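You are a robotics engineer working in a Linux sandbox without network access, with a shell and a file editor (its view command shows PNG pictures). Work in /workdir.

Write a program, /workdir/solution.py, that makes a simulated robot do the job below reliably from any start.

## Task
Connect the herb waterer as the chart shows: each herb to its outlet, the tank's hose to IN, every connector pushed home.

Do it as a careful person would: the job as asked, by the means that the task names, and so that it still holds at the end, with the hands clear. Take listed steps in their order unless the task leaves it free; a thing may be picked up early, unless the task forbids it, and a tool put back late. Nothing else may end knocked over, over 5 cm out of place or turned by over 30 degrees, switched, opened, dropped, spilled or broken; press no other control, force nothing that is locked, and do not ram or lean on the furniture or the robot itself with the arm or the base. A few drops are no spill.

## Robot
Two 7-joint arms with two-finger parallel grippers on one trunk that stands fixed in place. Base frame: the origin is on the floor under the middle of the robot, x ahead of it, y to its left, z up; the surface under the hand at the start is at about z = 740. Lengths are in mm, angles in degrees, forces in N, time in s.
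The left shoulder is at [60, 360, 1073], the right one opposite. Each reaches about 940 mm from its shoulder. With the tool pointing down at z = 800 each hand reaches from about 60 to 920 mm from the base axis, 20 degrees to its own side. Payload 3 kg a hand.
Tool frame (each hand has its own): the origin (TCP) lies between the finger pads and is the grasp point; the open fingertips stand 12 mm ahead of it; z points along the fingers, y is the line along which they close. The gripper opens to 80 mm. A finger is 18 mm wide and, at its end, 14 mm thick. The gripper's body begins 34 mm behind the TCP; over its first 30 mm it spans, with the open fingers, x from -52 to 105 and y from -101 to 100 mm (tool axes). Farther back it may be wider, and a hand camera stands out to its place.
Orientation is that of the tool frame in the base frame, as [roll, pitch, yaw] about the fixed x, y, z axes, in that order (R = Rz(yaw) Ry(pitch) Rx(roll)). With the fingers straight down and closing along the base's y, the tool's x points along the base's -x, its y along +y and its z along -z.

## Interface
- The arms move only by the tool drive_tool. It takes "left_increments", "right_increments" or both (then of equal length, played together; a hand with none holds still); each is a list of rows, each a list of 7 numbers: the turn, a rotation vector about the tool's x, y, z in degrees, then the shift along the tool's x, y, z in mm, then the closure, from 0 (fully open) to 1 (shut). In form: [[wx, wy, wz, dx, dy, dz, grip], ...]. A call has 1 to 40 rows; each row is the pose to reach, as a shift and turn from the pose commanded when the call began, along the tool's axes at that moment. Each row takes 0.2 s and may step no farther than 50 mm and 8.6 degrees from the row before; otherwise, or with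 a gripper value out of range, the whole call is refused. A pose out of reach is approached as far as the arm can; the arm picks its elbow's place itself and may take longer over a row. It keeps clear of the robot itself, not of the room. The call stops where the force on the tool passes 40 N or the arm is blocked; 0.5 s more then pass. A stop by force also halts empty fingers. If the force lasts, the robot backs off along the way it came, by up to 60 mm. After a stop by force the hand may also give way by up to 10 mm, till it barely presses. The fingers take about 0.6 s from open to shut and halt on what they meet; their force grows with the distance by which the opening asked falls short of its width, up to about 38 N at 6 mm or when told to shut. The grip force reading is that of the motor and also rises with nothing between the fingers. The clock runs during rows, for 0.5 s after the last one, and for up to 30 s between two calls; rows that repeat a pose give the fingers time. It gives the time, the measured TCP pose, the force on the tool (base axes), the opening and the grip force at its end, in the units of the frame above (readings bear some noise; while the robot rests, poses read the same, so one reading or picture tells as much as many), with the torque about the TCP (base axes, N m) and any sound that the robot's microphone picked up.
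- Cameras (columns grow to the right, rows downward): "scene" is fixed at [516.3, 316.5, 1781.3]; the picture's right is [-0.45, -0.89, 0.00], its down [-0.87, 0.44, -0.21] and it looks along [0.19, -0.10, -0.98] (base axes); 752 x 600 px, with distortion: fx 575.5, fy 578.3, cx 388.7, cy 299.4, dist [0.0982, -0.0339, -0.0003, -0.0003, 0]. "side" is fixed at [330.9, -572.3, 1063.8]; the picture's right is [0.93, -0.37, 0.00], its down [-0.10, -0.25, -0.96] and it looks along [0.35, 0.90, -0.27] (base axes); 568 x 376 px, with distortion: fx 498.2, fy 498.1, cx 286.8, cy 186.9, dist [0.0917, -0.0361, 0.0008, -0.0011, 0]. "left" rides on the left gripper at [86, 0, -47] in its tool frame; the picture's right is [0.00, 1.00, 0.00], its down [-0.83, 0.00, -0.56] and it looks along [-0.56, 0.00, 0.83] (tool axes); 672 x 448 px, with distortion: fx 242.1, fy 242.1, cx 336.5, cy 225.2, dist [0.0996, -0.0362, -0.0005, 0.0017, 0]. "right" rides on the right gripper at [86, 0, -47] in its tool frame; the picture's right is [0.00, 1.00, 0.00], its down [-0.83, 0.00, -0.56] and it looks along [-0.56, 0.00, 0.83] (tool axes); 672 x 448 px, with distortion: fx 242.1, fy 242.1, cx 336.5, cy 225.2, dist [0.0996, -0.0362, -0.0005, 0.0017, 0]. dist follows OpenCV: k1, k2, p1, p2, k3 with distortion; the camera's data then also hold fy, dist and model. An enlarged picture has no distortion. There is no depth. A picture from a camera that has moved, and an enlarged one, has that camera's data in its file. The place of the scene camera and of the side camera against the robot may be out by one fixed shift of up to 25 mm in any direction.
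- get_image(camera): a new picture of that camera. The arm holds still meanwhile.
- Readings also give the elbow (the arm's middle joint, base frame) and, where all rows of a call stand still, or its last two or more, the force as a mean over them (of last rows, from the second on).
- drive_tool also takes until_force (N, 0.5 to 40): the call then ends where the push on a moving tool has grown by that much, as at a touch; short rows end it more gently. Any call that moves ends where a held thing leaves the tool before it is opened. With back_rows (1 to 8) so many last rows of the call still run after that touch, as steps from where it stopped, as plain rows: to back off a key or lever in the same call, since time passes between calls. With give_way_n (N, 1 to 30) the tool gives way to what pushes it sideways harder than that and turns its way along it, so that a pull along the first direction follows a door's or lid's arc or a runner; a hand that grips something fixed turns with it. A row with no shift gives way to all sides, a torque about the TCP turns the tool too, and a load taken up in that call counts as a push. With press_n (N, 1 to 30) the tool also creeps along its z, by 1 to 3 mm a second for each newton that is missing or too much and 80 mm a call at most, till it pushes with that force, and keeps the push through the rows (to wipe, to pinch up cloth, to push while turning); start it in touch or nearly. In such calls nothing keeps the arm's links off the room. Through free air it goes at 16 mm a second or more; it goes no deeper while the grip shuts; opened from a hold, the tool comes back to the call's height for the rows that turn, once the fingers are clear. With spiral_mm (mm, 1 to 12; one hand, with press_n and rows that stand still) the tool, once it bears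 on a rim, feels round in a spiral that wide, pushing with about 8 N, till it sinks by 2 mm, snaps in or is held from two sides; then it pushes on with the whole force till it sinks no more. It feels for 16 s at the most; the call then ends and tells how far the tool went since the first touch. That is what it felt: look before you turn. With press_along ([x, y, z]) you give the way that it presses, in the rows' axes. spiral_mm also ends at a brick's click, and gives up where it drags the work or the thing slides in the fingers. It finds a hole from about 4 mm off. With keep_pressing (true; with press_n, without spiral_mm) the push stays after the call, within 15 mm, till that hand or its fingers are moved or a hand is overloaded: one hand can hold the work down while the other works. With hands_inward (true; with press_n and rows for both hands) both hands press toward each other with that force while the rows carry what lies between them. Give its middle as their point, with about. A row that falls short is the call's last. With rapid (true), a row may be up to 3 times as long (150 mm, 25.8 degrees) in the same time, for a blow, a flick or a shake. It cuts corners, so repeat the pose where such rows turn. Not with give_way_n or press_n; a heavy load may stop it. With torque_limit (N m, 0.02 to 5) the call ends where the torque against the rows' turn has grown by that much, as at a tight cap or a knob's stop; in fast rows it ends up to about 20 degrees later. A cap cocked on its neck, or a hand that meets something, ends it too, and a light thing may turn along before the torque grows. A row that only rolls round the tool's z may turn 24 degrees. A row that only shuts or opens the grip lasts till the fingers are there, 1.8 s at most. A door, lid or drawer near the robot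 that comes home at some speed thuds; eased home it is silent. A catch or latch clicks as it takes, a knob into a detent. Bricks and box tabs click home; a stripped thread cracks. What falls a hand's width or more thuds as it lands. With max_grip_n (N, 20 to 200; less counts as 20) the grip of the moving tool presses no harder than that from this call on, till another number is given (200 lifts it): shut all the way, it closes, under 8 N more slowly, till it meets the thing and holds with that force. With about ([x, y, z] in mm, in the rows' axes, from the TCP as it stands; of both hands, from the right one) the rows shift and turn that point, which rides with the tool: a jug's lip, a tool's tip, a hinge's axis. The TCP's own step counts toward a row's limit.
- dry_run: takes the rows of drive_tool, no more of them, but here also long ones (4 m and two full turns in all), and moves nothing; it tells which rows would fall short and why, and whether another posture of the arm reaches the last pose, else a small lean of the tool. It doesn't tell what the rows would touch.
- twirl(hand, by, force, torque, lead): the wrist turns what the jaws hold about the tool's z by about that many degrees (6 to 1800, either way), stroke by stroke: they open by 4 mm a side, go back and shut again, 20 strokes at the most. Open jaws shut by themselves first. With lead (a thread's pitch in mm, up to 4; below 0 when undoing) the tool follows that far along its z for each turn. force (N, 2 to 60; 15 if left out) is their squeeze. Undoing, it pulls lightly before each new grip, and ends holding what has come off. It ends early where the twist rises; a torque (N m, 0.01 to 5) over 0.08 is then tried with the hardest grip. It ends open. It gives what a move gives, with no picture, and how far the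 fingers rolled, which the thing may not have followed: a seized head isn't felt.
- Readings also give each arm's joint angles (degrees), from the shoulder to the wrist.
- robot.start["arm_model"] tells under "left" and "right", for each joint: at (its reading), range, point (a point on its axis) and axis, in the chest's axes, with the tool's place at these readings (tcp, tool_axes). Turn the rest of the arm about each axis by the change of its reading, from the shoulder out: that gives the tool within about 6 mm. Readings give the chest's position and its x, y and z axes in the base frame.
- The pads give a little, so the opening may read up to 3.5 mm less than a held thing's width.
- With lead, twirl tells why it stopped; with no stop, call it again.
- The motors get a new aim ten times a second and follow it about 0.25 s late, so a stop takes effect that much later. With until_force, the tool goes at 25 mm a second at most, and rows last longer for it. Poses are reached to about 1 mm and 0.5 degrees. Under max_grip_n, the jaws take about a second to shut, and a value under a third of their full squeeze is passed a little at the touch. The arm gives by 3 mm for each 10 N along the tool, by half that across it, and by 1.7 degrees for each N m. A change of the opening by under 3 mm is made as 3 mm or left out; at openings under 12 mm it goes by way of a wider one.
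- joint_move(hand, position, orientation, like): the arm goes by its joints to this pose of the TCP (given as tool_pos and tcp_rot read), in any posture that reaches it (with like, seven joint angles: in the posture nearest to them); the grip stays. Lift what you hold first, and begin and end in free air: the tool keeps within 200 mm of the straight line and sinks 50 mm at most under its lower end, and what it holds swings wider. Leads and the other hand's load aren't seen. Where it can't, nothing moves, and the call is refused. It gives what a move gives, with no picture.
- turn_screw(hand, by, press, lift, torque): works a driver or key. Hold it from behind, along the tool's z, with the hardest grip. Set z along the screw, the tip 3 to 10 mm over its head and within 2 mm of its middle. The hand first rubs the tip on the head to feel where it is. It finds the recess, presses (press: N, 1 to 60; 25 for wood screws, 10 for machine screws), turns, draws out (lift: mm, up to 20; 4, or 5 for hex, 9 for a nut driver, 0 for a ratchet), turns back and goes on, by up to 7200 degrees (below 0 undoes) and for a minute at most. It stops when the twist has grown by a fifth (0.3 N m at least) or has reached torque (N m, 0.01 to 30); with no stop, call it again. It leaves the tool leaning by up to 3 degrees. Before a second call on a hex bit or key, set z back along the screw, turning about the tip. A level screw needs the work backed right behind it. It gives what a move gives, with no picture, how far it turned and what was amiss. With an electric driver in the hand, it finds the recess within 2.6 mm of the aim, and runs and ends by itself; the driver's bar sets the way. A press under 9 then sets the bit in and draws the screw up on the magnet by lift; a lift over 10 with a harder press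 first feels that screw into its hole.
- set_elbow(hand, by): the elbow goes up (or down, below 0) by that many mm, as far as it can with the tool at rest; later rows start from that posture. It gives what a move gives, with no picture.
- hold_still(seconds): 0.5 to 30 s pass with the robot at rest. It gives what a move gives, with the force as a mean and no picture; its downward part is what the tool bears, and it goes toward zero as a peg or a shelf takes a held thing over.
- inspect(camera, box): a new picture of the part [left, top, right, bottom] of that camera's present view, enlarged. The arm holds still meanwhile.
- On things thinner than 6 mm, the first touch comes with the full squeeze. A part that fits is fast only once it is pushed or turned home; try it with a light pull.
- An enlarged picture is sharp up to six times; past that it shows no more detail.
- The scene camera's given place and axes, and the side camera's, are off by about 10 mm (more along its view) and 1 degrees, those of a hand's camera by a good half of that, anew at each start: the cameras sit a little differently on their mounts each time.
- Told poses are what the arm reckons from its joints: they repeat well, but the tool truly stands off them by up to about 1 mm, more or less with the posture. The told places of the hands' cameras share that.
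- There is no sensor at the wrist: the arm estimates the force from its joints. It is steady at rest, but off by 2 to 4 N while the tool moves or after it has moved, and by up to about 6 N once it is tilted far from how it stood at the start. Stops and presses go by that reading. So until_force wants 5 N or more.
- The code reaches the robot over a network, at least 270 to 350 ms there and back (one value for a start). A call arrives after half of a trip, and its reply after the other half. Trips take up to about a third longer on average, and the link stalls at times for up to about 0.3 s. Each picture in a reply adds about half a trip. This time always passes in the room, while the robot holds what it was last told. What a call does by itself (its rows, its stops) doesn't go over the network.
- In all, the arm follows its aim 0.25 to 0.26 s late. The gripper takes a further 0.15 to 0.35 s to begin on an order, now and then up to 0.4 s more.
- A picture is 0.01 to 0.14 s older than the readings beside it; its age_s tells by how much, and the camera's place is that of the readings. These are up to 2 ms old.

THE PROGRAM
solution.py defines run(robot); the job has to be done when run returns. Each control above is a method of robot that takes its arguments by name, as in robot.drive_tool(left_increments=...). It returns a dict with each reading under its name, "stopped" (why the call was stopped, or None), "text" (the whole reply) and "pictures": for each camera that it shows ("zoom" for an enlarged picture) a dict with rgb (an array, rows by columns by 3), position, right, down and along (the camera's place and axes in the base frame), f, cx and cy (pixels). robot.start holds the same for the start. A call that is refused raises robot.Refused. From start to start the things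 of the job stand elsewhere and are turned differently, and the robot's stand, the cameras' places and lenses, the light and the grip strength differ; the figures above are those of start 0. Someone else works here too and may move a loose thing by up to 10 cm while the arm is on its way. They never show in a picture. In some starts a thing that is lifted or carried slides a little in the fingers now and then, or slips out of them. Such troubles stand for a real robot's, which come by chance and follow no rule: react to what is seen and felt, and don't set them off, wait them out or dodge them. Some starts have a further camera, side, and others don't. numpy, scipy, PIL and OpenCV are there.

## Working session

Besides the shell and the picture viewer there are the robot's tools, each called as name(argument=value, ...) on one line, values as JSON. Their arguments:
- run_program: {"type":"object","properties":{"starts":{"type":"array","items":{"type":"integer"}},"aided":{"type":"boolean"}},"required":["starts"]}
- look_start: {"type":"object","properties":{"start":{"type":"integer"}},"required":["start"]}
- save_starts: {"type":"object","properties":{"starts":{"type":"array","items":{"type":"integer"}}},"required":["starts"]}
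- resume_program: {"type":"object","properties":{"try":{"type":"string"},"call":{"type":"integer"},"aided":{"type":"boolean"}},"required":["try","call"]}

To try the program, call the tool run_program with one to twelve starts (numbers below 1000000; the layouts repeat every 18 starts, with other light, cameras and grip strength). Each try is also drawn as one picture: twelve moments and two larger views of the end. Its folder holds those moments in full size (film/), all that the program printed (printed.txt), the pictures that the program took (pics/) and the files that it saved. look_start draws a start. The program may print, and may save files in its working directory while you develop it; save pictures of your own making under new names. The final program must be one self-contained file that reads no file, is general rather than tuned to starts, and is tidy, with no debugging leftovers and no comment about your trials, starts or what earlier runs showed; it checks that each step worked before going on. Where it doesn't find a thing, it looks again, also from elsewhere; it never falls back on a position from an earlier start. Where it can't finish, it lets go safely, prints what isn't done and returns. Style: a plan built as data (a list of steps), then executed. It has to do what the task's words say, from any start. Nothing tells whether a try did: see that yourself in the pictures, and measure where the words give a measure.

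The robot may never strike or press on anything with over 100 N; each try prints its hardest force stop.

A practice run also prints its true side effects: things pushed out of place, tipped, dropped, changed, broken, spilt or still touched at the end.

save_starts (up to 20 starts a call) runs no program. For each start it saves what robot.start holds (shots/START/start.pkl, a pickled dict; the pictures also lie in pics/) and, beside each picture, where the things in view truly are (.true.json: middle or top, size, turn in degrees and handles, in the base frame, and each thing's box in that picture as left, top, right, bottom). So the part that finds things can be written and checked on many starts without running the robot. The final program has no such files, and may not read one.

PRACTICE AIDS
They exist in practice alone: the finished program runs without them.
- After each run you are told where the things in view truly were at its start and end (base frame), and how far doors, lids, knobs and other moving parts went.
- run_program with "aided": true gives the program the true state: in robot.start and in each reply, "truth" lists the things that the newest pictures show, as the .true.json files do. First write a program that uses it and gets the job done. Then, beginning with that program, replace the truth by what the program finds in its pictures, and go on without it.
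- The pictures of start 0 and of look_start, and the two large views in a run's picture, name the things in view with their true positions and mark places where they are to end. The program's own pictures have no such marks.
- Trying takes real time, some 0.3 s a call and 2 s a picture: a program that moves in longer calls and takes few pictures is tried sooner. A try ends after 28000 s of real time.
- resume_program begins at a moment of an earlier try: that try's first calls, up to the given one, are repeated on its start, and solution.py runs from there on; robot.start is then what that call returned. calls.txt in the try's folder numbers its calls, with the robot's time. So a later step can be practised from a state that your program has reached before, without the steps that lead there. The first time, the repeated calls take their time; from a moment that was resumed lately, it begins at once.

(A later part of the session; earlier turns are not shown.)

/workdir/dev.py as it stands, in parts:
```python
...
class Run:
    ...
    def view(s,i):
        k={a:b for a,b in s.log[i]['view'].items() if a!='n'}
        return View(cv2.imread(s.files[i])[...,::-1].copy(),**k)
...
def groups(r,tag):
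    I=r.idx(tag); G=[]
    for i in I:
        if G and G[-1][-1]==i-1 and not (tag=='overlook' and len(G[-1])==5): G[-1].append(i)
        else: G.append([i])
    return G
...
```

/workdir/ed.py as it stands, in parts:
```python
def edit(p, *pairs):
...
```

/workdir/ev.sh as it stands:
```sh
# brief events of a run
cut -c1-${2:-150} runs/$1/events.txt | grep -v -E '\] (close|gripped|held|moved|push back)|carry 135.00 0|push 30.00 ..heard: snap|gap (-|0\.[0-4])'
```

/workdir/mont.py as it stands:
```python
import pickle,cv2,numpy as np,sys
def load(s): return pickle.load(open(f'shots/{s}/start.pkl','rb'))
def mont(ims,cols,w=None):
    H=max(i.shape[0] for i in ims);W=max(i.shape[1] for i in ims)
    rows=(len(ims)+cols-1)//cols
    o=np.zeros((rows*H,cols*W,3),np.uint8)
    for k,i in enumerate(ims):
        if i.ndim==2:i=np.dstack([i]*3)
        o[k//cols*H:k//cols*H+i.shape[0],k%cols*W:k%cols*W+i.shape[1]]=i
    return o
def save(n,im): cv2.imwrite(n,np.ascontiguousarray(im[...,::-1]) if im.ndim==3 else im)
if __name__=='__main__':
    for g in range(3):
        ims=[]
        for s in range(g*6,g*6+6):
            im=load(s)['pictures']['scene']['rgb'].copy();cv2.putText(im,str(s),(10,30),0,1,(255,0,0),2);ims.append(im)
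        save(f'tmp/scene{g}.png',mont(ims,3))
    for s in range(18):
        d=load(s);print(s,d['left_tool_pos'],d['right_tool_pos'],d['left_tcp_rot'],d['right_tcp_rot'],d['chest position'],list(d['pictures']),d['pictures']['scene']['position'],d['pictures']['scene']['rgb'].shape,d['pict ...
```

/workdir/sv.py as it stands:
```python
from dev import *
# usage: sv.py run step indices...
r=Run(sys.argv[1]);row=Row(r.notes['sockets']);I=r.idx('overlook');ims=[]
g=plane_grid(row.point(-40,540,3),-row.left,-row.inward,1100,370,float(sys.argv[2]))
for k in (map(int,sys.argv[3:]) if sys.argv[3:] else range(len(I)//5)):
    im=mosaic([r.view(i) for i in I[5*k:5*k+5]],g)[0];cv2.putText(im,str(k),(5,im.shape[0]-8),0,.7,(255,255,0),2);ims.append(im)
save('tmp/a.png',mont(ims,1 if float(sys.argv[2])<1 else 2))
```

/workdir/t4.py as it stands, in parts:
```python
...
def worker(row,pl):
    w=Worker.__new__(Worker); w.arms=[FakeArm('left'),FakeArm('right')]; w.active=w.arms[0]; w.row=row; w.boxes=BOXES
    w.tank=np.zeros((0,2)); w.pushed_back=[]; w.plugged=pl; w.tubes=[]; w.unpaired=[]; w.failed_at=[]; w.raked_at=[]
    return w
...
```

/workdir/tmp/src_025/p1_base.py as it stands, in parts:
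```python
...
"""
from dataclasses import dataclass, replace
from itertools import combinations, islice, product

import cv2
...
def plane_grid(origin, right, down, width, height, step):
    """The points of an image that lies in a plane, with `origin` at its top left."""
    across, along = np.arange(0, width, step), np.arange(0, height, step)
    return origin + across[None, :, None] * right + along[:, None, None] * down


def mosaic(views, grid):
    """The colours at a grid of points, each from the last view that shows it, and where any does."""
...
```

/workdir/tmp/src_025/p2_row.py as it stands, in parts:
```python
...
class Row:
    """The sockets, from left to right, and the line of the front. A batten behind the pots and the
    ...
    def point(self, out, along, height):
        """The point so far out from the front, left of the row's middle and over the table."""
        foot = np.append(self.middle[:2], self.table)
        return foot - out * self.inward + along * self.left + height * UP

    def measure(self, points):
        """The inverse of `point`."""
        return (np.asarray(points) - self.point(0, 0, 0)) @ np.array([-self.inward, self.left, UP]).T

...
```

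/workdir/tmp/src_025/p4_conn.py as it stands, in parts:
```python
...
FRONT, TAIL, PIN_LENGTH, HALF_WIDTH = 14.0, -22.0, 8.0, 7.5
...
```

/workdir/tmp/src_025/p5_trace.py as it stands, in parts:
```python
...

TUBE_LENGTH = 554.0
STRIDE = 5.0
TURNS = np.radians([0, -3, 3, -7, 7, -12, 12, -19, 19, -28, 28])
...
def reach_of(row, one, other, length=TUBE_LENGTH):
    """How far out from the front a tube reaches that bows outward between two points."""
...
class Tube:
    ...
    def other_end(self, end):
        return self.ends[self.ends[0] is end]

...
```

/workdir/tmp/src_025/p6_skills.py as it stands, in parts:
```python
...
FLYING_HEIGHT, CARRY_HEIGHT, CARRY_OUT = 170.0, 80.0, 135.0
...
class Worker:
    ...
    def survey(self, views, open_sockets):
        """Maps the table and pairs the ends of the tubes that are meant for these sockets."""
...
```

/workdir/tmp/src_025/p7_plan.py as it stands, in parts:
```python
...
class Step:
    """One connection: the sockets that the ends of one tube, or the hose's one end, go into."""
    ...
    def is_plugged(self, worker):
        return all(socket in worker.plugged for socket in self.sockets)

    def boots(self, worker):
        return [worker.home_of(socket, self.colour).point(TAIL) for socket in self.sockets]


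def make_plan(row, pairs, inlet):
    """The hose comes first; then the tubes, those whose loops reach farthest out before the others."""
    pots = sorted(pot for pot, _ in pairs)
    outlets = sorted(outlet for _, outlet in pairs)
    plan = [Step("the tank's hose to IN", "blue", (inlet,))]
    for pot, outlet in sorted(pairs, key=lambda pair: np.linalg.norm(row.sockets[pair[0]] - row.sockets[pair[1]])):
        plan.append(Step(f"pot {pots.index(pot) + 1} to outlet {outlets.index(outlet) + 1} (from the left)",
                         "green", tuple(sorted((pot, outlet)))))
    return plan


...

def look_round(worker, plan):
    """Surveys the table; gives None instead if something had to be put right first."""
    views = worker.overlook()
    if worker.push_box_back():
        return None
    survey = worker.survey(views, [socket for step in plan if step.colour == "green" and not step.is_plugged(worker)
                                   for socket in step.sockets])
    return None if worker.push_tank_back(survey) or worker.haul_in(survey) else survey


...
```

```bash
cd /workdir && for r in 026_start111 026_start113; do echo $r; sh ev.sh $r 135; done
```

```text
026_start111
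[57 p29 t100] tank 4.83 right [  33.8 -444.3   44.2] [-0.1 38.9 -0.1] F[-8.7  1.6  1.7] o0.0
[65 p34 t107] MOVE the tank's hose t 8 [ 97.5 -46.7   7.5] 97 [90, 90, 90, 90, 90] 11 279.00
[65 p34 t107] rake [ 81.5 -50.7  19.5] right
[77 p39 t133] MOVE the tank's hose t 8 [138.7 -56.4   7.5] 113 [90, 90, 90, 90, 90] 11 280.00
[100 p45 t187] gap 0.60 [-0.1 -0.3  0. ]
[103 p45 t194] regrip right [  21.5 -137.7   45.4] [ 0.4 31.  -0.1] F[-1.8  1.9  2.9] o14.2
[105 p45 t200] push 33.00 [] [ 0.7 -0.1 -0. ] -0.60 [-7.7  1.5  4.7] [-0.2  0.  -0.1]
[115 p51 t210] MOVE pot 3 to outlet 1 2 [241.1 276.9   7.6] 88 [90, 90, 90, 90, 90] 10 280.00
[144 p62 t271] MOVE pot 3 to outlet 1 3 [ 246.5 -314.1    7.5] 275 [90, 90, 90, 90, 90] 9 281.00
[173 p73 t332] MOVE pot 4 to outlet 4 9 [ 191.  -235.1    7.6] 273 [90, 84, 84, 90] 8 279.00
[206 p84 t402] push 33.00 [] [-5.9 -1.1  0.1] -0.30 [-6.4  1.4  6.4] [-0.5 -0.1 -0.5]
[214 p89 t409] MOVE pot 4 to outlet 4 6 [219.  259.8   7.6] 93 [80, 79, 89, 79] 7 282.00
[248 p100 t481] push 33.00 [] [-2.5 -0.   0.8] -0.10 [0.5 3.5 2.6] [0.1 0.4 0. ]
[256 p105 t487] MOVE pot 5 to outlet 2 10 [ 134.  -399.7    7.5] 274 [90, 88, 88] 6 283.00
[286 p116 t544] MOVE pot 5 to outlet 2 4 [174.7 178.5   7.6] 85 [90, 90, 90] 5 282.00
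[314 p127 t597] MOVE pot 2 to outlet 5 1 [172.6 351.    7.5] 96 [90, 90] 4 283.00
[336 p133 t644] gap 0.69 [ 0.  -0.2  0. ]
[339 p133 t651] regrip left [ 21.6 247.3  46.7] [ 1.  31.2  0.3] F[3.5 2.4 2.2] o14.2
[341 p133 t658] push 33.00 [] [0.8 0.4 0.2] -0.50 [2.4 2.  2.5] [0.2 0.5 0. ]
[351 p139 t667] MOVE pot 2 to outlet 5 7 [ 129.5 -226.8    7.5] 285 [90, 90] 3 282.00
[351 p139 t667] relay 7 right 20.50 -4.00 0.00 False [ 128.5 -230.6   20.5] [ 145.  -240.     7.5] 285.44
[373 p146 t708] MOVE pot 2 to outlet 5 7 [ 136.2 -234.9    7.5] 286 [90, 90] 3 281.00
[373 p146 t708] relay 7 right 20.50 -4.00 0.00 False [ 135.  -238.8   20.8] [ 165.  -230.     7.5] 286.26
[398 p153 t760] push 33.00 [] [-15.6   0.7   3.7] 0.20 [1.3 2.  4.8] [ 0.1  0.6 -0.1]
[410 p158 t783] push 33.00 [] [-0.4 -2.4 -3.8] -0.70 [-0.2  0.3 -0.6] [0.1 0.2 0. ]
[418 p163 t789] MOVE pot 2 to outlet 5 7 [ 154.6 -223.4    7.5] 281 [90, 90] 3 281.00
[418 p163 t789] relay 7 right 20.50 11.00 180.00 False [ 156.7 -212.6   19.6] [ 175.  -220.     7.5] 280.80
[427 p165 t811] PRINT pot 2 to outlet 5 (from the left): the fingers came down on something
[436 p170 t821] MOVE pot 2 to outlet 5 7 [ 147.  -219.4    7.6] 282 [90, 90] 3 281.00
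[436 p170 t821] relay 7 right 15.70 9.00 0.00 True [ 159.4 -173.    14.4] [ 165.  -210.     7.5] 281.77
[442 p170 t840] PRINT pot 2 to outlet 5 (from the left): the right hand's opening of 0.0 mm shows a bad grip
[451 p175 t852] MOVE pot 2 to outlet 5 7 [ 146.5 -219.4    7.6] 282 [90, 90] 3 281.00
[451 p175 t852] relay 7 right 15.70 9.00 0.00 True [ 159.6 -160.3   14.4] [ 165.  -210.     7.5] 281.86
[467 p180 t881] MOVE pot 2 to outlet 5 7 [ 155.3 -206.6    7.5] 289 [90, 90] 3 281.00
[475 p182 t899] PRINT pot 2 to outlet 5 (from the left): the right hand's opening of 3.2 mm shows a bad grip
[484 p187 t908] MOVE pot 2 to outlet 5 7 [ 118.4 -225.     7.5] 292 [90, 90] 3 281.00
[484 p187 t908] rake [ 123.8 -188.6   15.8] right
[501 p192 t949] push 33.00 [] [-1.1 -3.5  2.2] 0.10 [ 3.1 -0.9  1.3] [ 0.2  0.4 -0.1]
[509 p197 t955] MOVE pot 2 to outlet 5 7 [ 143.5 -230.8    7.5] 287 [90, 90] 3 280.00
[509 p197 t955] relay 7 right 15.70 9.00 0.00 True [ 162.6 -173.8   14.4] [ 165.  -220.     7.5] 287.08
[516 p197 t976] PRINT pot 2 to outlet 5 (from the left): the right hand's opening of 0.0 mm shows a bad grip
[525 p202 t987] MOVE pot 1 to outlet 3 0 [ 55.3 347.8   7.5] 88 [90, 90] 3 280.00
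[525 p202 t987] rake [ 39.9 343.8  19.5] left
[538 p207 t1013] MOVE pot 1 to outlet 3 0 [140.7 332.4   7.6] 117 [80, 80] 3 281.00
[538 p207 t1013] rake [123.4 328.9  19.5] left
[550 p212 t1036] MOVE pot 1 to outlet 3 0 [171.9 323.9   7.6] 124 [84, 84] 3 281.00
[578 p223 t1087] MOVE pot 1 to outlet 3 5 [  87.7 -123.5    7.6] 282 [85, 85] 2 281.00
[578 p223 t1087] rake [ 83.5 -92.8  15.8] right
[591 p228 t1113] MOVE pot 1 to outlet 3 5 [ 144.5 -128.5    7.6] 270 [90, 90] 2 280.00
[617 p235 t1167] gap 1.83 [ 4.4 -1.1  0. ]
[620 p235 t1174] regrip left [  21.3 -143.5   44.2] [-1.2 34.2 -0.2] F[4.3 0.5 1.5] o14.2
[622 p235 t1181] push 33.00 [] [ 1.3 -0.4  0.1] -0.50 [1.8 2.3 2.9] [0.2 0.5 0.1]
[638 p240 t1211] gap 0.91 [-0.3 -1.5  0. ]
[641 p240 t1218] regrip left [  22.5 -219.1   46.3] [-0.9 31.9 -0.3] F[3.5 0.7 0.7] o14.2
[643 p240 t1225] push 33.00 [] [ 0.5 -1.1  0.4] -0.20 [ 1.1 -0.9  1.1] [0.1 0.4 0. ]
[673 p251 t1274] MOVE pot 2 to outlet 5 7 [ 151.4 -233.6    7.5] 284 [90] 1 281.00
[721 p265 t1369] gap 0.63 [-2.  0.  0.]
[724 p265 t1376] regrip left [21.  18.3 45.9] [ 0.2 31.1  0.1] F[4.6 1.1 3.3] o14.2
[726 p265 t1383] push 33.00 [] [ 0.4  0.4 -0.3] -0.40 [1.8 3.  3. ] [-0.   0.5 -0.1]
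[742 p269 t1413] PRINT All connectors are home.
026_start113
[51 p29 t75] MOVE the tank's hose t 8 [ 37.6 -49.4   7.5] 86 [22, 22, 37, 42, 48] 11 280.00
[51 p29 t75] rake [ 28.  -81.3  15.8] left
[63 p34 t101] MOVE the tank's hose t 8 [121.2 -52.2   7.5] 95 [90, 86, 65, 65, 90] 11 281.00
[92 p45 t157] MOVE pot 2 to outlet 5 1 [221.6 333.1   7.5] 91 [90, 90, 90, 90, 90] 10 279.00
[120 p51 t222] gap 1.17 [ 1.9 -0.5  0. ]
[123 p51 t229] regrip left [ 24.  249.1  44.2] [-0.2 33.1 -0.1] F[0.2 2.6 0.4] o14.2
[125 p51 t235] push 33.00 [] [ 1.6 -0.1 -2.1] -1.00 [-0.4  1.9 -3.1] [ 0.1 -0.2 -0.1]
[129 p52 t241] gap 0.78 [ 1.7 -1.5  0. ]
[132 p52 t248] regrip left [ 21.8 247.5  45.3] [ 0.3 32.3  0.3] F[-0.1  2.4 -0.3] o14.2
[134 p52 t255] push 36.00 [] [ 1.   1.4 -0.2] -0.90 [-1.5  2.1  1. ] [-0.1  0.3 -0. ]
[144 p58 t264] MOVE pot 2 to outlet 5 7 [ 139.5 -234.3    7.6] 294 [90, 90, 90, 90, 90] 9 280.00
[174 p69 t322] MOVE pot 3 to outlet 1 2 [236.7 253.3   7.5] 92 [90, 90, 90, 90] 8 279.00
[204 p80 t384] MOVE pot 3 to outlet 1 3 [ 214.7 -323.6    7.5] 278 [82, 82, 90, 90] 7 280.00
[234 p91 t442] MOVE pot 4 to outlet 4 9 [ 153.4 -333.     7.5] 270 [72, 86, 72] 6 279.00
[262 p102 t493] MOVE pot 4 to outlet 4 6 [171.9 265.8   7.5] 93 [90, 90, 90] 5 279.00
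[292 p113 t549] MOVE pot 5 to outlet 2 10 [ 100.7 -243.9    7.5] 288 [86, 86] 4 280.00
[312 p118 t594] push 30.00 [] [ 1.3  0.  -2.4] -0.97 [ 0.5  0.4 -2.7] [-0.   0.1 -0.3]
[316 p119 t600] gap 4.79 [-0.1 -0.5  0. ]
[319 p119 t607] regrip right [  26.9 -321.    46.5] [-1.1 31.3 -0.1] F[ 0.8 -1.1 -0.8] o14.2
[321 p119 t614] push 33.00 ['heard: snap'] [ 0.2 -0.7  0.4] -0.90 [-2.9 -1.6  1. ] [ 0.1  0.1 -0.2]
[331 p125 t624] MOVE pot 5 to outlet 2 4 [ 70.5 187.3   7.6] 77 [77, 77] 3 279.00
[331 p125 t624] rake [ 55.9 183.4  19.5] left
[344 p130 t650] MOVE pot 5 to outlet 2 4 [139.8 193.1   7.5] 92 [80, 80] 3 280.00
[344 p130 t650] rake [124.2 189.1  19.5] left
[356 p135 t673] MOVE pot 5 to outlet 2 4 [168.1 200.7   7.5] 95 [90, 90] 3 280.00
[356 p135 t673] relay 4 left 20.50 -11.00 0.00 False [169.  211.7  20.4] [185.  190.    7.5] 94.99
[365 p137 t694] PRINT pot 5 to outlet 2 (from the left): the left hand's opening of 3.8 mm shows a bad grip
[374 p142 t704] MOVE pot 5 to outlet 2 4 [167.2 199.8   7.5] 94 [90, 90] 3 280.00
[374 p142 t704] relay 4 right 15.70 9.00 0.00 True [125.7  19.7  14.4] [185.  180.    7.5] 94.10
[392 p147 t739] MOVE pot 5 to outlet 2 4 [166.2 199.6   7.5] 96 [90, 90] 3 279.00
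[392 p147 t739] relay 4 right 15.70 9.00 0.00 True [155.1 -70.6  14.4] [175.  180.    7.5] 95.69
[397 p147 t756] PRINT pot 5 to outlet 2 (from the left): the right hand's opening of 0.0 mm shows a bad grip
[406 p152 t766] MOVE pot 5 to outlet 2 4 [166.6 199.2   7.5] 94 [90, 90] 3 279.00
[406 p152 t766] relay None left 15.70 3.00 0.00 False [121.7 362.9  15.7] [135.  380.    7.5] 64.49
[427 p159 t804] MOVE pot 5 to outlet 2 4 [167.1 198.6   7.5] 90 [90, 90] 3 280.00
[427 p159 t804] relay None left 15.70 3.00 0.00 False [137.1 378.2  15.7] [155.  390.    7.5] 69.26
[447 p166 t839] MOVE pot 5 to outlet 2 4 [166.9 198.6   7.5] 90 [90, 90] 3 280.00
[447 p166 t839] relay 4 left 15.70 9.00 0.00 True [154.  -76.   14.4] [175.  180.    7.5] 89.55
[464 p171 t870] MOVE pot 5 to outlet 2 4 [169.  178.6   7.6] 91 [90, 90] 3 280.00
[464 p171 t870] relay 4 left 15.70 9.00 0.00 True [167.8 -75.7  14.4] [155.  160.    7.5] 91.07
[481 p176 t902] MOVE pot 5 to outlet 2 4 [167.  158.6   7.5] 95 [90, 90] 3 280.00
[499 p181 t944] push 30.00 [] [ 7.9  0.2 -1.5] -1.06 [ 0.7  0.5 -1. ] [-0.1  0.  -0.3]
[503 p182 t950] gap 4.85 [-0.6 -0.5  0. ]
[506 p182 t957] regrip left [26.2 25.  47.1] [ 0.4 31.1  0.1] F[0.4 2.  0. ] o14.2
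[508 p182 t964] push 33.00 ['heard: snap'] [ 0.1 -0.2  0.3] -0.30 [-3.3  0.8 -0.2] [-0.   0.1 -0.1]
[518 p188 t973] MOVE pot 1 to outlet 3 0 [152.3 387.6   7.5] 79 [90] 2 280.00
[546 p199 t1022] MOVE pot 1 to outlet 3 5 [ 126.5 -144.3    7.5] 288 [90] 1 281.00
[546 p199 t1022] rake [ 128.2 -106.2   15.8] right
[559 p204 t1046] MOVE pot 1 to outlet 3 5 [ 166.2 -148.7    7.6] 267 [90] 1 279.00
[604 p217 t1136] gap 0.67 [-1.4 -0.7  0. ]
[607 p217 t1143] regrip left [ 20.5 -88.3  46.2] [ 0.6 31.  -0.1] F[1.2 0.3 0.2] o14.2
[609 p217 t1150] push 33.00 [] [ 1.2  0.1 -0.5] -0.20 [-2.9 -0.1  0.7] [ 0.   0.1 -0.1]
[627 p222 t1185] PRINT All connectors are home.
```

```bash
cd /workdir && sh ev.sh 026_start124 135; python sv.py 026_start111 1.3 9 11 12 15 16 18 19 20 22 27
```

```text
[57 p29 t95] PRINT the tank's hose to IN: the right hand does not reach [ 531. -368.  785.]
[66 p34 t104] MOVE the tank's hose t 8 [132.1 -62.3   7.5] 113 [90, 90, 90, 90, 90] 11 280.00
[99 p45 t173] MOVE pot 3 to outlet 1 2 [234.  239.1   7.5] 91 [90, 90, 90, 90, 90] 10 280.00
[128 p56 t233] MOVE pot 3 to outlet 1 3 [ 219.4 -323.1    7.5] 276 [72, 88, 85, 88] 8 280.00
[158 p67 t293] MOVE pot 4 to outlet 4 9 [ 195.1 -181.2    7.6] 267 [90, 76, 76, 80] 8 279.00
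[188 p78 t352] MOVE pot 4 to outlet 4 6 [173.6 258.4   7.6] 88 [63, 79, 86, 63] 7 279.00
[216 p89 t409] MOVE pot 5 to outlet 2 10 [ 154.9 -376.1    7.5] 269 [87, 88] 5 279.00
[246 p100 t465] MOVE pot 5 to outlet 2 4 [150.7 165.7   7.5] 79 [45, 45, 81] 5 279.00
[246 p100 t465] relay 4 left 20.50 -11.00 0.00 False [148.7 176.5  21. ] [135.  150.    7.5] 79.50
[266 p107 t502] MOVE pot 5 to outlet 2 4 [133.3 150.6   7.5] 78 [90, 90, 90] 5 279.00
[266 p107 t502] relay 4 left 15.70 9.00 0.00 True [142.6 108.1  14.4] [165.  140.    7.5] 77.58
[283 p112 t536] MOVE pot 5 to outlet 2 4 [162.4 140.2   7.6] 75 [90, 90, 90] 5 279.00
[312 p123 t592] MOVE pot 2 to outlet 5 1 [ 75.1 334.5   7.5] 94 [90, 90] 4 279.00
[312 p123 t592] rake [ 59.3 330.5  19.5] left
[324 p128 t619] MOVE pot 2 to outlet 5 1 [139.  319.5   7.6] 118 [90, 90] 4 279.00
[353 p139 t674] MOVE pot 2 to outlet 5 7 [  31.8 -227.3    7.5] 289 [89, 89] 3 279.00
[353 p139 t674] rake [  36.  -187.8   15.8] right
[366 p144 t699] MOVE pot 2 to outlet 5 7 [ 119.6 -228.7    7.5] 285 [90, 90] 3 279.00
[366 p144 t699] relay 7 right 20.50 -4.00 0.00 False [ 118.5 -232.5   20.5] [ 145.  -230.     7.5] 285.39
[387 p151 t735] MOVE pot 2 to outlet 5 7 [ 108.9 -227.8    7.5] 290 [90, 90] 3 279.00
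[387 p151 t735] rake [ 108.3 -196.3   15.8] right
[404 p156 t777] push 33.00 [] [ 0.7 -3.5 -1. ] -0.70 [-3.7  0.9  0.6] [ 0.  -0.2 -0.3]
[412 p161 t783] MOVE pot 2 to outlet 5 7 [ 136.1 -227.8    7.5] 285 [90, 90] 3 281.00
[412 p161 t783] relay 7 right 20.50 -4.00 0.00 False [ 135.1 -231.6   20.5] [ 115.  -230.     7.5] 284.80
[432 p168 t820] MOVE pot 2 to outlet 5 7 [ 112.4 -228.     7.5] 287 [90, 90] 3 280.00
[432 p168 t820] relay 7 right 20.50 3.00 0.00 False [ 113.3 -225.1   20.5] [ 155.  -230.     7.5] 286.51
[452 p175 t854] MOVE pot 2 to outlet 5 7 [ 118.6 -232.     7.5] 288 [90, 90] 3 280.00
[466 p178 t884] PRINT pot 2 to outlet 5 (from the left): the right hand was stopped: stopped in row 4 (right hand): the held thing left
[475 p183 t892] MOVE pot 2 to outlet 5 7 [ 113.4 -210.4    7.5] 278 [90, 90] 3 280.00
[475 p183 t892] rake [  98.4 -206.4   19.5] right
[488 p188 t916] MOVE pot 2 to outlet 5 7 [ 119.8 -217.3    7.5] 285 [90, 90] 3 280.00
[488 p188 t916] rake [ 105.3 -213.4   19.5] right
[501 p193 t940] MOVE pot 2 to outlet 5 7 [ 115.9 -221.3    7.5] 291 [90, 90] 3 280.00
[501 p193 t940] relay 7 right 20.50 3.00 0.00 False [ 117.  -218.5   20.4] [ 145.  -230.     7.5] 291.42
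[521 p200 t975] MOVE pot 2 to outlet 5 7 [ 117.4 -226.     7.5] 297 [90, 90] 3 280.00
[521 p200 t975] rake [ 132.9 -162.9   15.8] right
[533 p205 t996] MOVE pot 2 to outlet 5 7 [ 123.1 -220.6    7.5] 291 [90, 90] 3 280.00
[533 p205 t996] relay 7 right 20.50 3.00 0.00 False [ 124.2 -217.8   20.5] [ 145.  -230.     7.5] 291.33
[553 p212 t1031] MOVE pot 2 to outlet 5 7 [ 118.5 -224.9    7.5] 298 [90, 90] 3 280.00
[553 p212 t1031] relay 7 right 20.50 3.00 0.00 False [ 119.9 -222.2   20.5] [ 155.  -230.     7.5] 297.56
[573 p219 t1065] MOVE pot 2 to outlet 5 7 [ 125.2 -226.2    7.6] 293 [90, 90] 3 280.00
[573 p219 t1065] rake [ 148.3 -125.3   15.8] right
[585 p224 t1086] MOVE pot 1 to outlet 3 0 [ 27.9 442.8   7.5] 89 [90, 90] 3 281.00
[585 p224 t1086] relay 0 left 15.70 -3.00 180.00 False [ 27.8 445.8  15.7] [115.  440.    7.5] 89.05
[606 p231 t1127] MOVE pot 1 to outlet 3 0 [113.4 441.9   7.5] 95 [90, 90] 3 280.00
[635 p242 t1184] MOVE pot 1 to outlet 3 5 [  11.3 -122.     7.6] 291 [90, 90] 2 281.00
[635 p242 t1184] rake [ 41.2 -16.1  15.8] left
[647 p247 t1207] MOVE pot 1 to outlet 3 5 [  72.  -110.4    7.6] 310 [90, 90] 2 281.00
[647 p247 t1207] rake [ 89.7 -76.1  15.8] left
[660 p252 t1230] MOVE pot 1 to outlet 3 5 [ 144.7 -119.6    7.6] 282 [90, 90] 2 281.00
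[660 p252 t1230] rake [ 129.9 -115.7   19.5] right
[673 p257 t1256] MOVE pot 1 to outlet 3 5 [ 170.5 -121.9    7.7] 273 [90, 90] 2 280.00
[703 p264 t1321] gap 1.13 [ 1.2 -0.3  0. ]
[706 p264 t1328] regrip left [  24.9 -139.3   45.6] [-0.7 32.5  0.4] F[-2.4 -0.9  0.5] o14.3
[708 p264 t1335] push 33.00 [] [ 0.9 -0.4 -0.3] -0.20 [-3.8 -1.5 -0.2] [-0.1 -0.2 -0.4]
[724 p269 t1362] gap 1.51 [-12.3  -0.7   0. ]
[727 p269 t1368] regrip left [  37.2 -220.2   45.2] [ 0.3 33.8  0. ] F[-2.4  0.5  1.7] o14.3
[729 p269 t1378] push 33.00 [] [14.1 -1.4 -0.6] -0.20 [-22.9   6.2   4.2] [-0.3 -0.2 -0.4]
[759 p280 t1426] MOVE pot 2 to outlet 5 7 [ 127.1 -219.5    7.5] 292 [90] 1 281.00
[759 p280 t1426] relay 7 right 20.50 3.00 0.00 False [ 128.2 -216.7   20.6] [ 135.  -240.     7.5] 292.07
[780 p287 t1464] MOVE pot 2 to outlet 5 7 [ 123.2 -236.7    7.6] 290 [90] 1 280.00
[797 p292 t1498] PRINT pot 2 to outlet 5 (from the left): something is in the hand's way before the socket
[813 p297 t1533] push 33.00 [] [ 0.4 -4.2 -2.1] -0.80 [-4.1  1.   0.8] [-0.1 -0.1 -0.4]
[821 p302 t1540] MOVE pot 2 to outlet 5 7 [ 91.  -85.9   7.5] 19 [90] 1 281.00
[846 p309 t1590] gap 0.77 [ 1.1 -0.   0. ]
[849 p309 t1597] regrip right [  24.  -138.    44.6] [-0.4 31.3 -0.2] F[-1.6  1.3 -0.3] o14.3
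[851 p309 t1604] push 33.00 [] [ 0.8 -0.6 -0.7] -0.40 [-4.5 -2.6 -2.1] [-0.  -0.1 -0.3]
[867 p314 t1632] gap 0.63 [ 0.4 -1.5  0. ]
[870 p314 t1639] regrip right [  23.5 -222.1   45.4] [-0.4 31.3 -0.1] F[-3.2 -1.7  1.1] o14.3
[872 p314 t1646] push 33.00 [] [ 1.5 -1.8 -0.7] -0.70 [-5.8 -3.8  1.8] [ 0.1 -0.1 -0.5]
[898 p321 t1693] PRINT All connectors are home.
```

View /workdir/tmp/a.png

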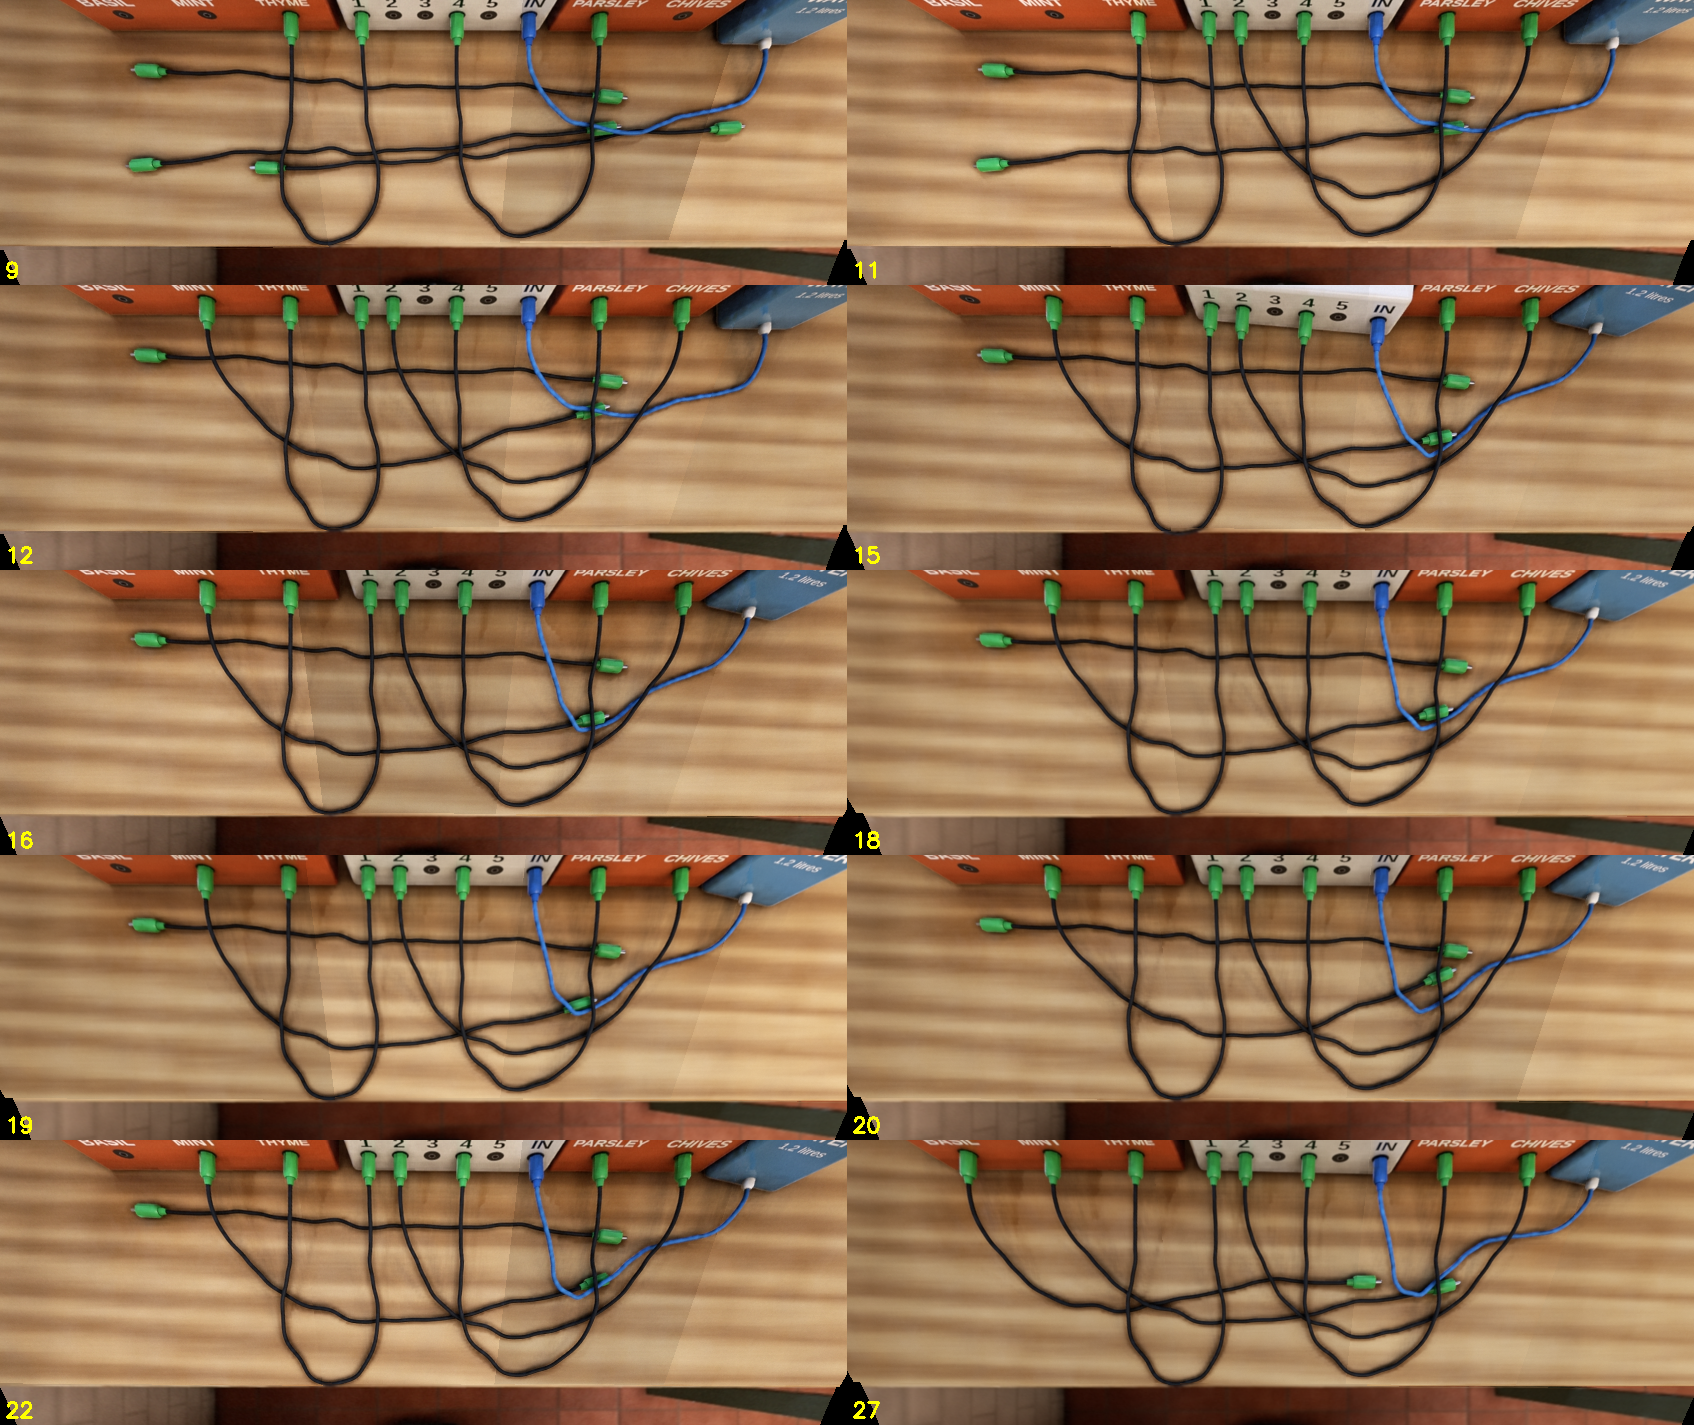

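```bash
cd /workdir && cat > sv2.py <<'E'
from dev import *
# usage: sv2.py run:k,k,k run:k ...
ims=[]
for a in sys.argv[1:]:
    name,ks=a.split(':'); r=Run(name);row=Row(r.notes['sockets']);G=groups(r,'overlook')
    g=plane_grid(row.point(-30,540,3),-row.left,-row.inward,1080,350,1.9)
    for k in (map(int,ks.split(',')) if ks else range(len(G))):
        im=mosaic([r.view(i) for i in G[k]],plane_grid(row.point(-30,540,3),-row.left,-row.inward,1080,350,.95))[0]
        im=cv2.resize(im,None,fx=.5,fy=.5,interpolation=cv2.INTER_AREA)
        cv2.putText(im,name[-4:]+':'+str(k),(3,im.shape[0]-6),0,.5,(255,255,0),1);ims.append(im)
save('tmp/a.png',mont(ims,3))
E
python sv2.py 026_start124:1,2,6,7,12,13,15,21,25,27,30,31 026_start113:0,2,8,9,12,16; ls shots | head -30
```

```text
0
1
10
11
12
13
14
15
16
17
2
3
4
5
6
7
8
9
```

View /workdir/tmp/a.png

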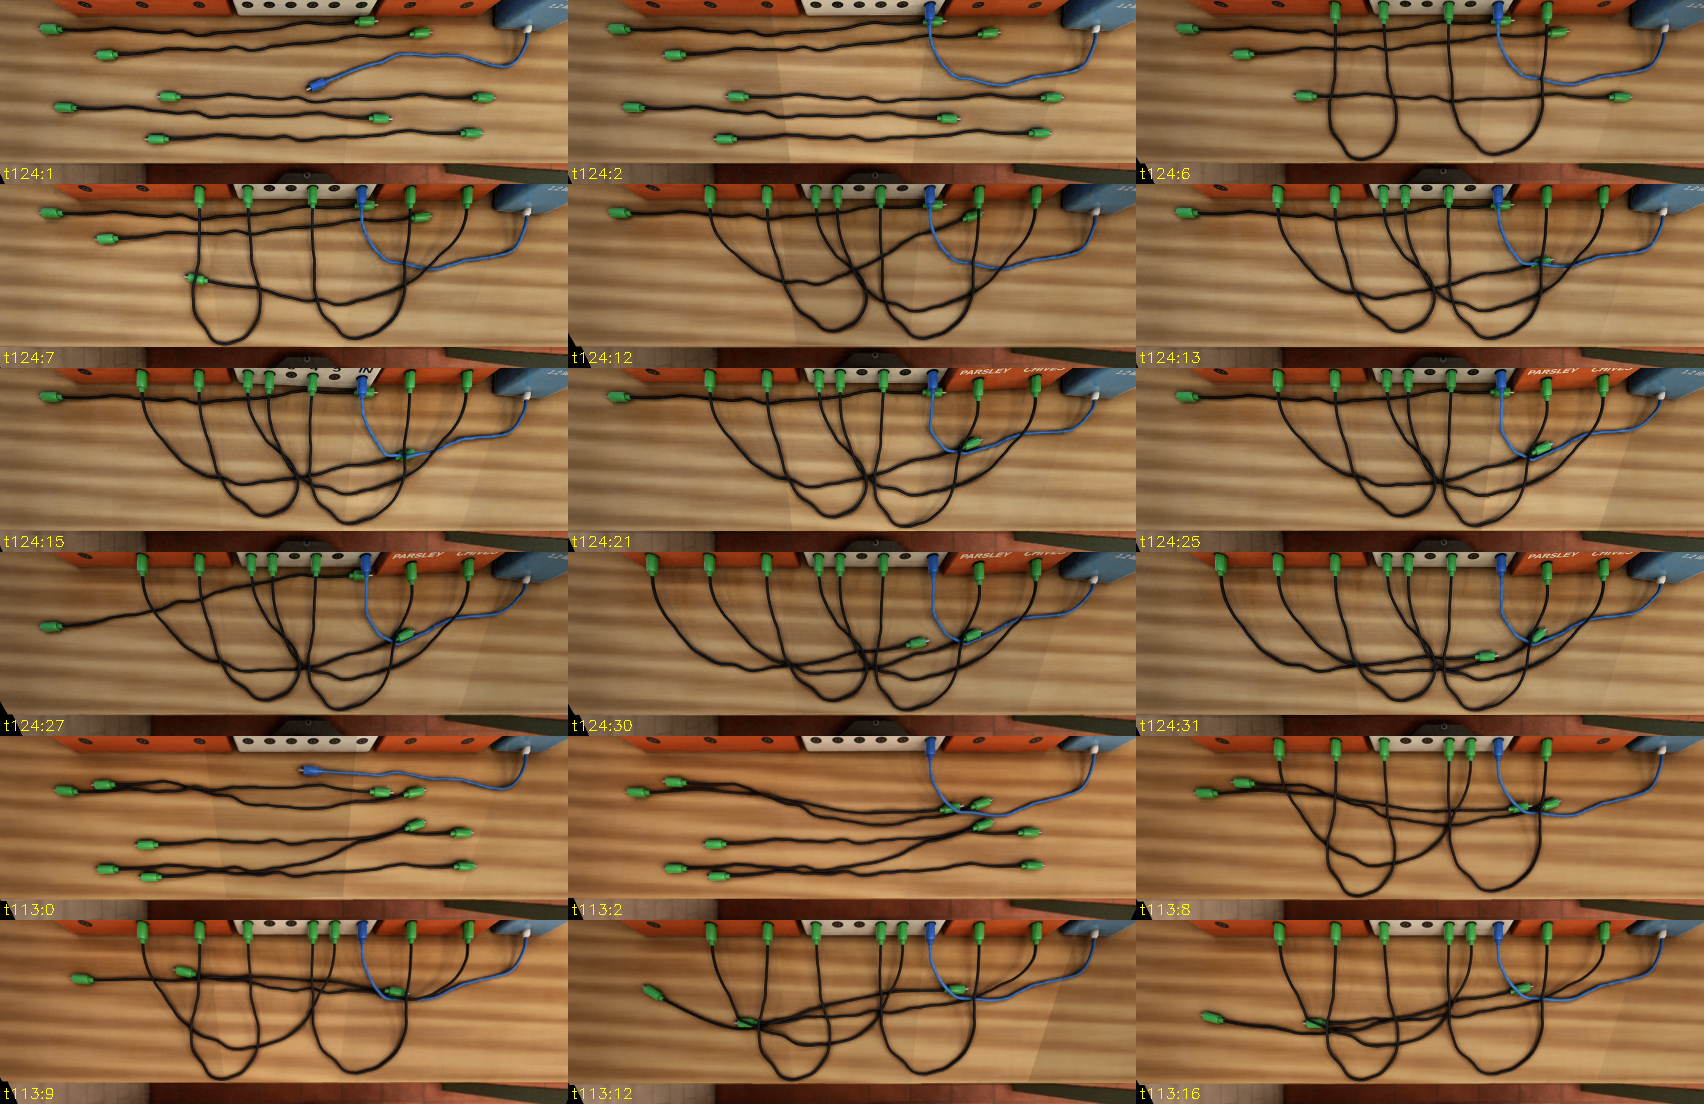

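```bash
cd /workdir && python - <<'E'
from ed import edit
edit('src/p1_base.py',("from dataclasses import dataclass, replace\n","from dataclasses import dataclass, replace\nfrom functools import cache\n"))
edit('src/p5_trace.py',("TUBE_LENGTH = 554.0\n","TUBE_LENGTH, HOSE_LENGTH = 554.0, 400.0\n"))
edit('src/p7_plan.py',
(("def make_plan(","def look_round("),'''def make_plan(pairs, inlet):
    """A step for each line of the chart, with its sockets from left to right."""
    pots = sorted(pot for pot, _ in pairs)
    outlets = sorted(outlet for _, outlet in pairs)
    return [*(Step(f"pot {pots.index(pot) + 1} to outlet {outlets.index(outlet) + 1} (from the left)",
                   "green", tuple(sorted((pot, outlet)))) for pot, outlet in pairs),
            Step("the tank's hose to IN", "blue", (inlet,))]


class Outlook:
    """Weighs the orders of the steps, and the tubes to use for them, by where their loops will lie:
    a loop should neither bury a connector that is still loose nor sweep a tube off the table.
    Places are given as (out, along)."""

    def __init__(self, worker, survey, plan):
        self.worker, self.survey, self.row, self.plan = worker, survey, worker.row, plan
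        self.loops = {step: self.loop_of(step) for step in plan}
        self.hindrance, self.beginning = cache(self.hindrance), cache(self.beginning)
        self.sweeps, self.best = cache(self.sweeps), cache(self.best)

    def flat(self, points):
        return self.row.measure(points)[..., :2]

    def loop_of(self, step):
        ends, length = step.boots(self.worker), TUBE_LENGTH
        if step.colour == "blue":
            ends, length = [*ends, self.row.point(30, self.flat(self.row.sockets[-1])[1] - 130, 0)], HOSE_LENGTH
        (out, along), (_, other_along) = self.flat(ends)
        angles = np.linspace(0, np.pi, 80)
        return np.column_stack([out + (reach_of(self.row, *ends, length) - out) * np.sin(angles),
                                along + (other_along - along) * (1 - np.cos(angles)) / 2])

    def beginning(self, step, tube):
        """The drawback of the better end to begin with, that end and its socket."""
        if step.colour == "blue":
            return 0.0, tube.ends[0], step.sockets[0]
        choices = []
        ends = sorted(tube.ends, key=lambda end: -end.position @ self.row.left)
        for end, socket, boot in zip(ends, step.sockets, step.boots(self.worker)):
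            lying = tube.other_end(end).point(TAIL)
            overhang = max(reach_of(self.row, boot, lying, TUBE_LENGTH - 40) - self.survey.edge + 15, 0)
            upset = abs(np.linalg.norm(lying - boot) - (TUBE_LENGTH - 50))
            choices.append((3 * overhang + 0.1 * upset, end, socket))
        return min(choices, key=lambda choice: choice[0])

    def hindrance(self, step, tube, earlier):
        """How much an earlier step's loop would cover the tube's ends where they are to be taken, and
        how much it would hook the tube when its last end is carried back along it."""
        loop, (_, first, socket) = self.loops[earlier], self.beginning(step, tube)
        anchor, goal = self.flat(self.row.sockets[[socket, sum(step.sockets) - socket or socket]])[:, 1]
        places = self.flat([first.position, tube.other_end(first).position])
        places[1, 1] = np.clip(places[1, 1], anchor - TUBE_LENGTH + 75, anchor + TUBE_LENGTH - 75)
        raked = np.maximum(places, [CARRY_OUT, -np.inf])
        gaps = np.linalg.norm(np.stack([places, raked])[:, :, None] - loop, axis=3).min(axis=(0, 2))
        out, along = self.flat(tube.points).T
        passed = (along - places[1, 1]) * (along - goal) < 0
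        depth = np.interp(along[passed], loop[::-1, 1], loop[::-1, 0], -np.inf, -np.inf) - out[passed]
        hooked = np.clip((depth.max(initial=-np.inf) + 15) / 80, 0, 1)
        with_hose = "blue" in (step.colour, earlier.colour)
        return np.clip((45 - gaps) / 25, 0, 1) * (1.5 if with_hose else 1.0), hooked * (120 if with_hose else 12)

    def sweeps(self, step, tube, other):
        """The drawback of this tube's loop pushing another tube toward the table's edge."""
        loop, own = self.loops[step], self.flat(tube.points)
        out, along = self.flat(other.points).T
        outside = out > np.interp(along, *own[np.argsort(own[:, 1])].T[::-1]) - 10
        if "blue" in (step.colour, other.ends[0].colour) or not np.any(
                outside & (along < loop[0, 1] + 100) & (along > loop[-1, 1] - 100)):
            return 0.0
        return 200.0 if loop[:, 0].max() > self.survey.edge - 40 else 3.0

    def best(self, steps, tubes):
        """The least drawback of making these steps with these tubes, and the steps in that order with their tubes."""
        earlier = [step for step in self.plan if step not in steps and (step.is_plugged(self.worker) or step.is_open)]
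        choices = []
        for step, tube in product(steps, tubes):
            if step.colour == tube.ends[0].colour:
                hindrances = [self.hindrance(step, tube, each) for each in earlier]
                covered = sum((cover for cover, _ in hindrances), np.zeros(2))
                later, order = self.best(tuple(each for each in steps if each is not step),
                                         tuple(each for each in tubes if each is not tube))
                drawback = (self.beginning(step, tube)[0] + 15 * np.sum(covered + covered ** 2)
                            + sum(hook for _, hook in hindrances)
                            + sum(self.sweeps(step, tube, other) for other in tubes if other is not tube)
                            + 0.5 * len(tubes) * max(15 - tube.sureness, 0))
                choices.append((drawback + later, [(step, tube), *order]))
        return min(choices, key=lambda choice: choice[0], default=(0.0, []))


def next_move(worker, survey, plan):
    """The step to go on with, its connector and its socket: a step that is begun comes first."""
    steps = [step for step in plan if step.is_open and not step.is_plugged(worker)]
    for step in steps:
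        for done, socket in ((worker.plugged.get(a), b) for a, b in (step.sockets, step.sockets[::-1]) if step.colour == "green"):
            pass
    return None


'''))
E
echo
```

```text
(no output)
```

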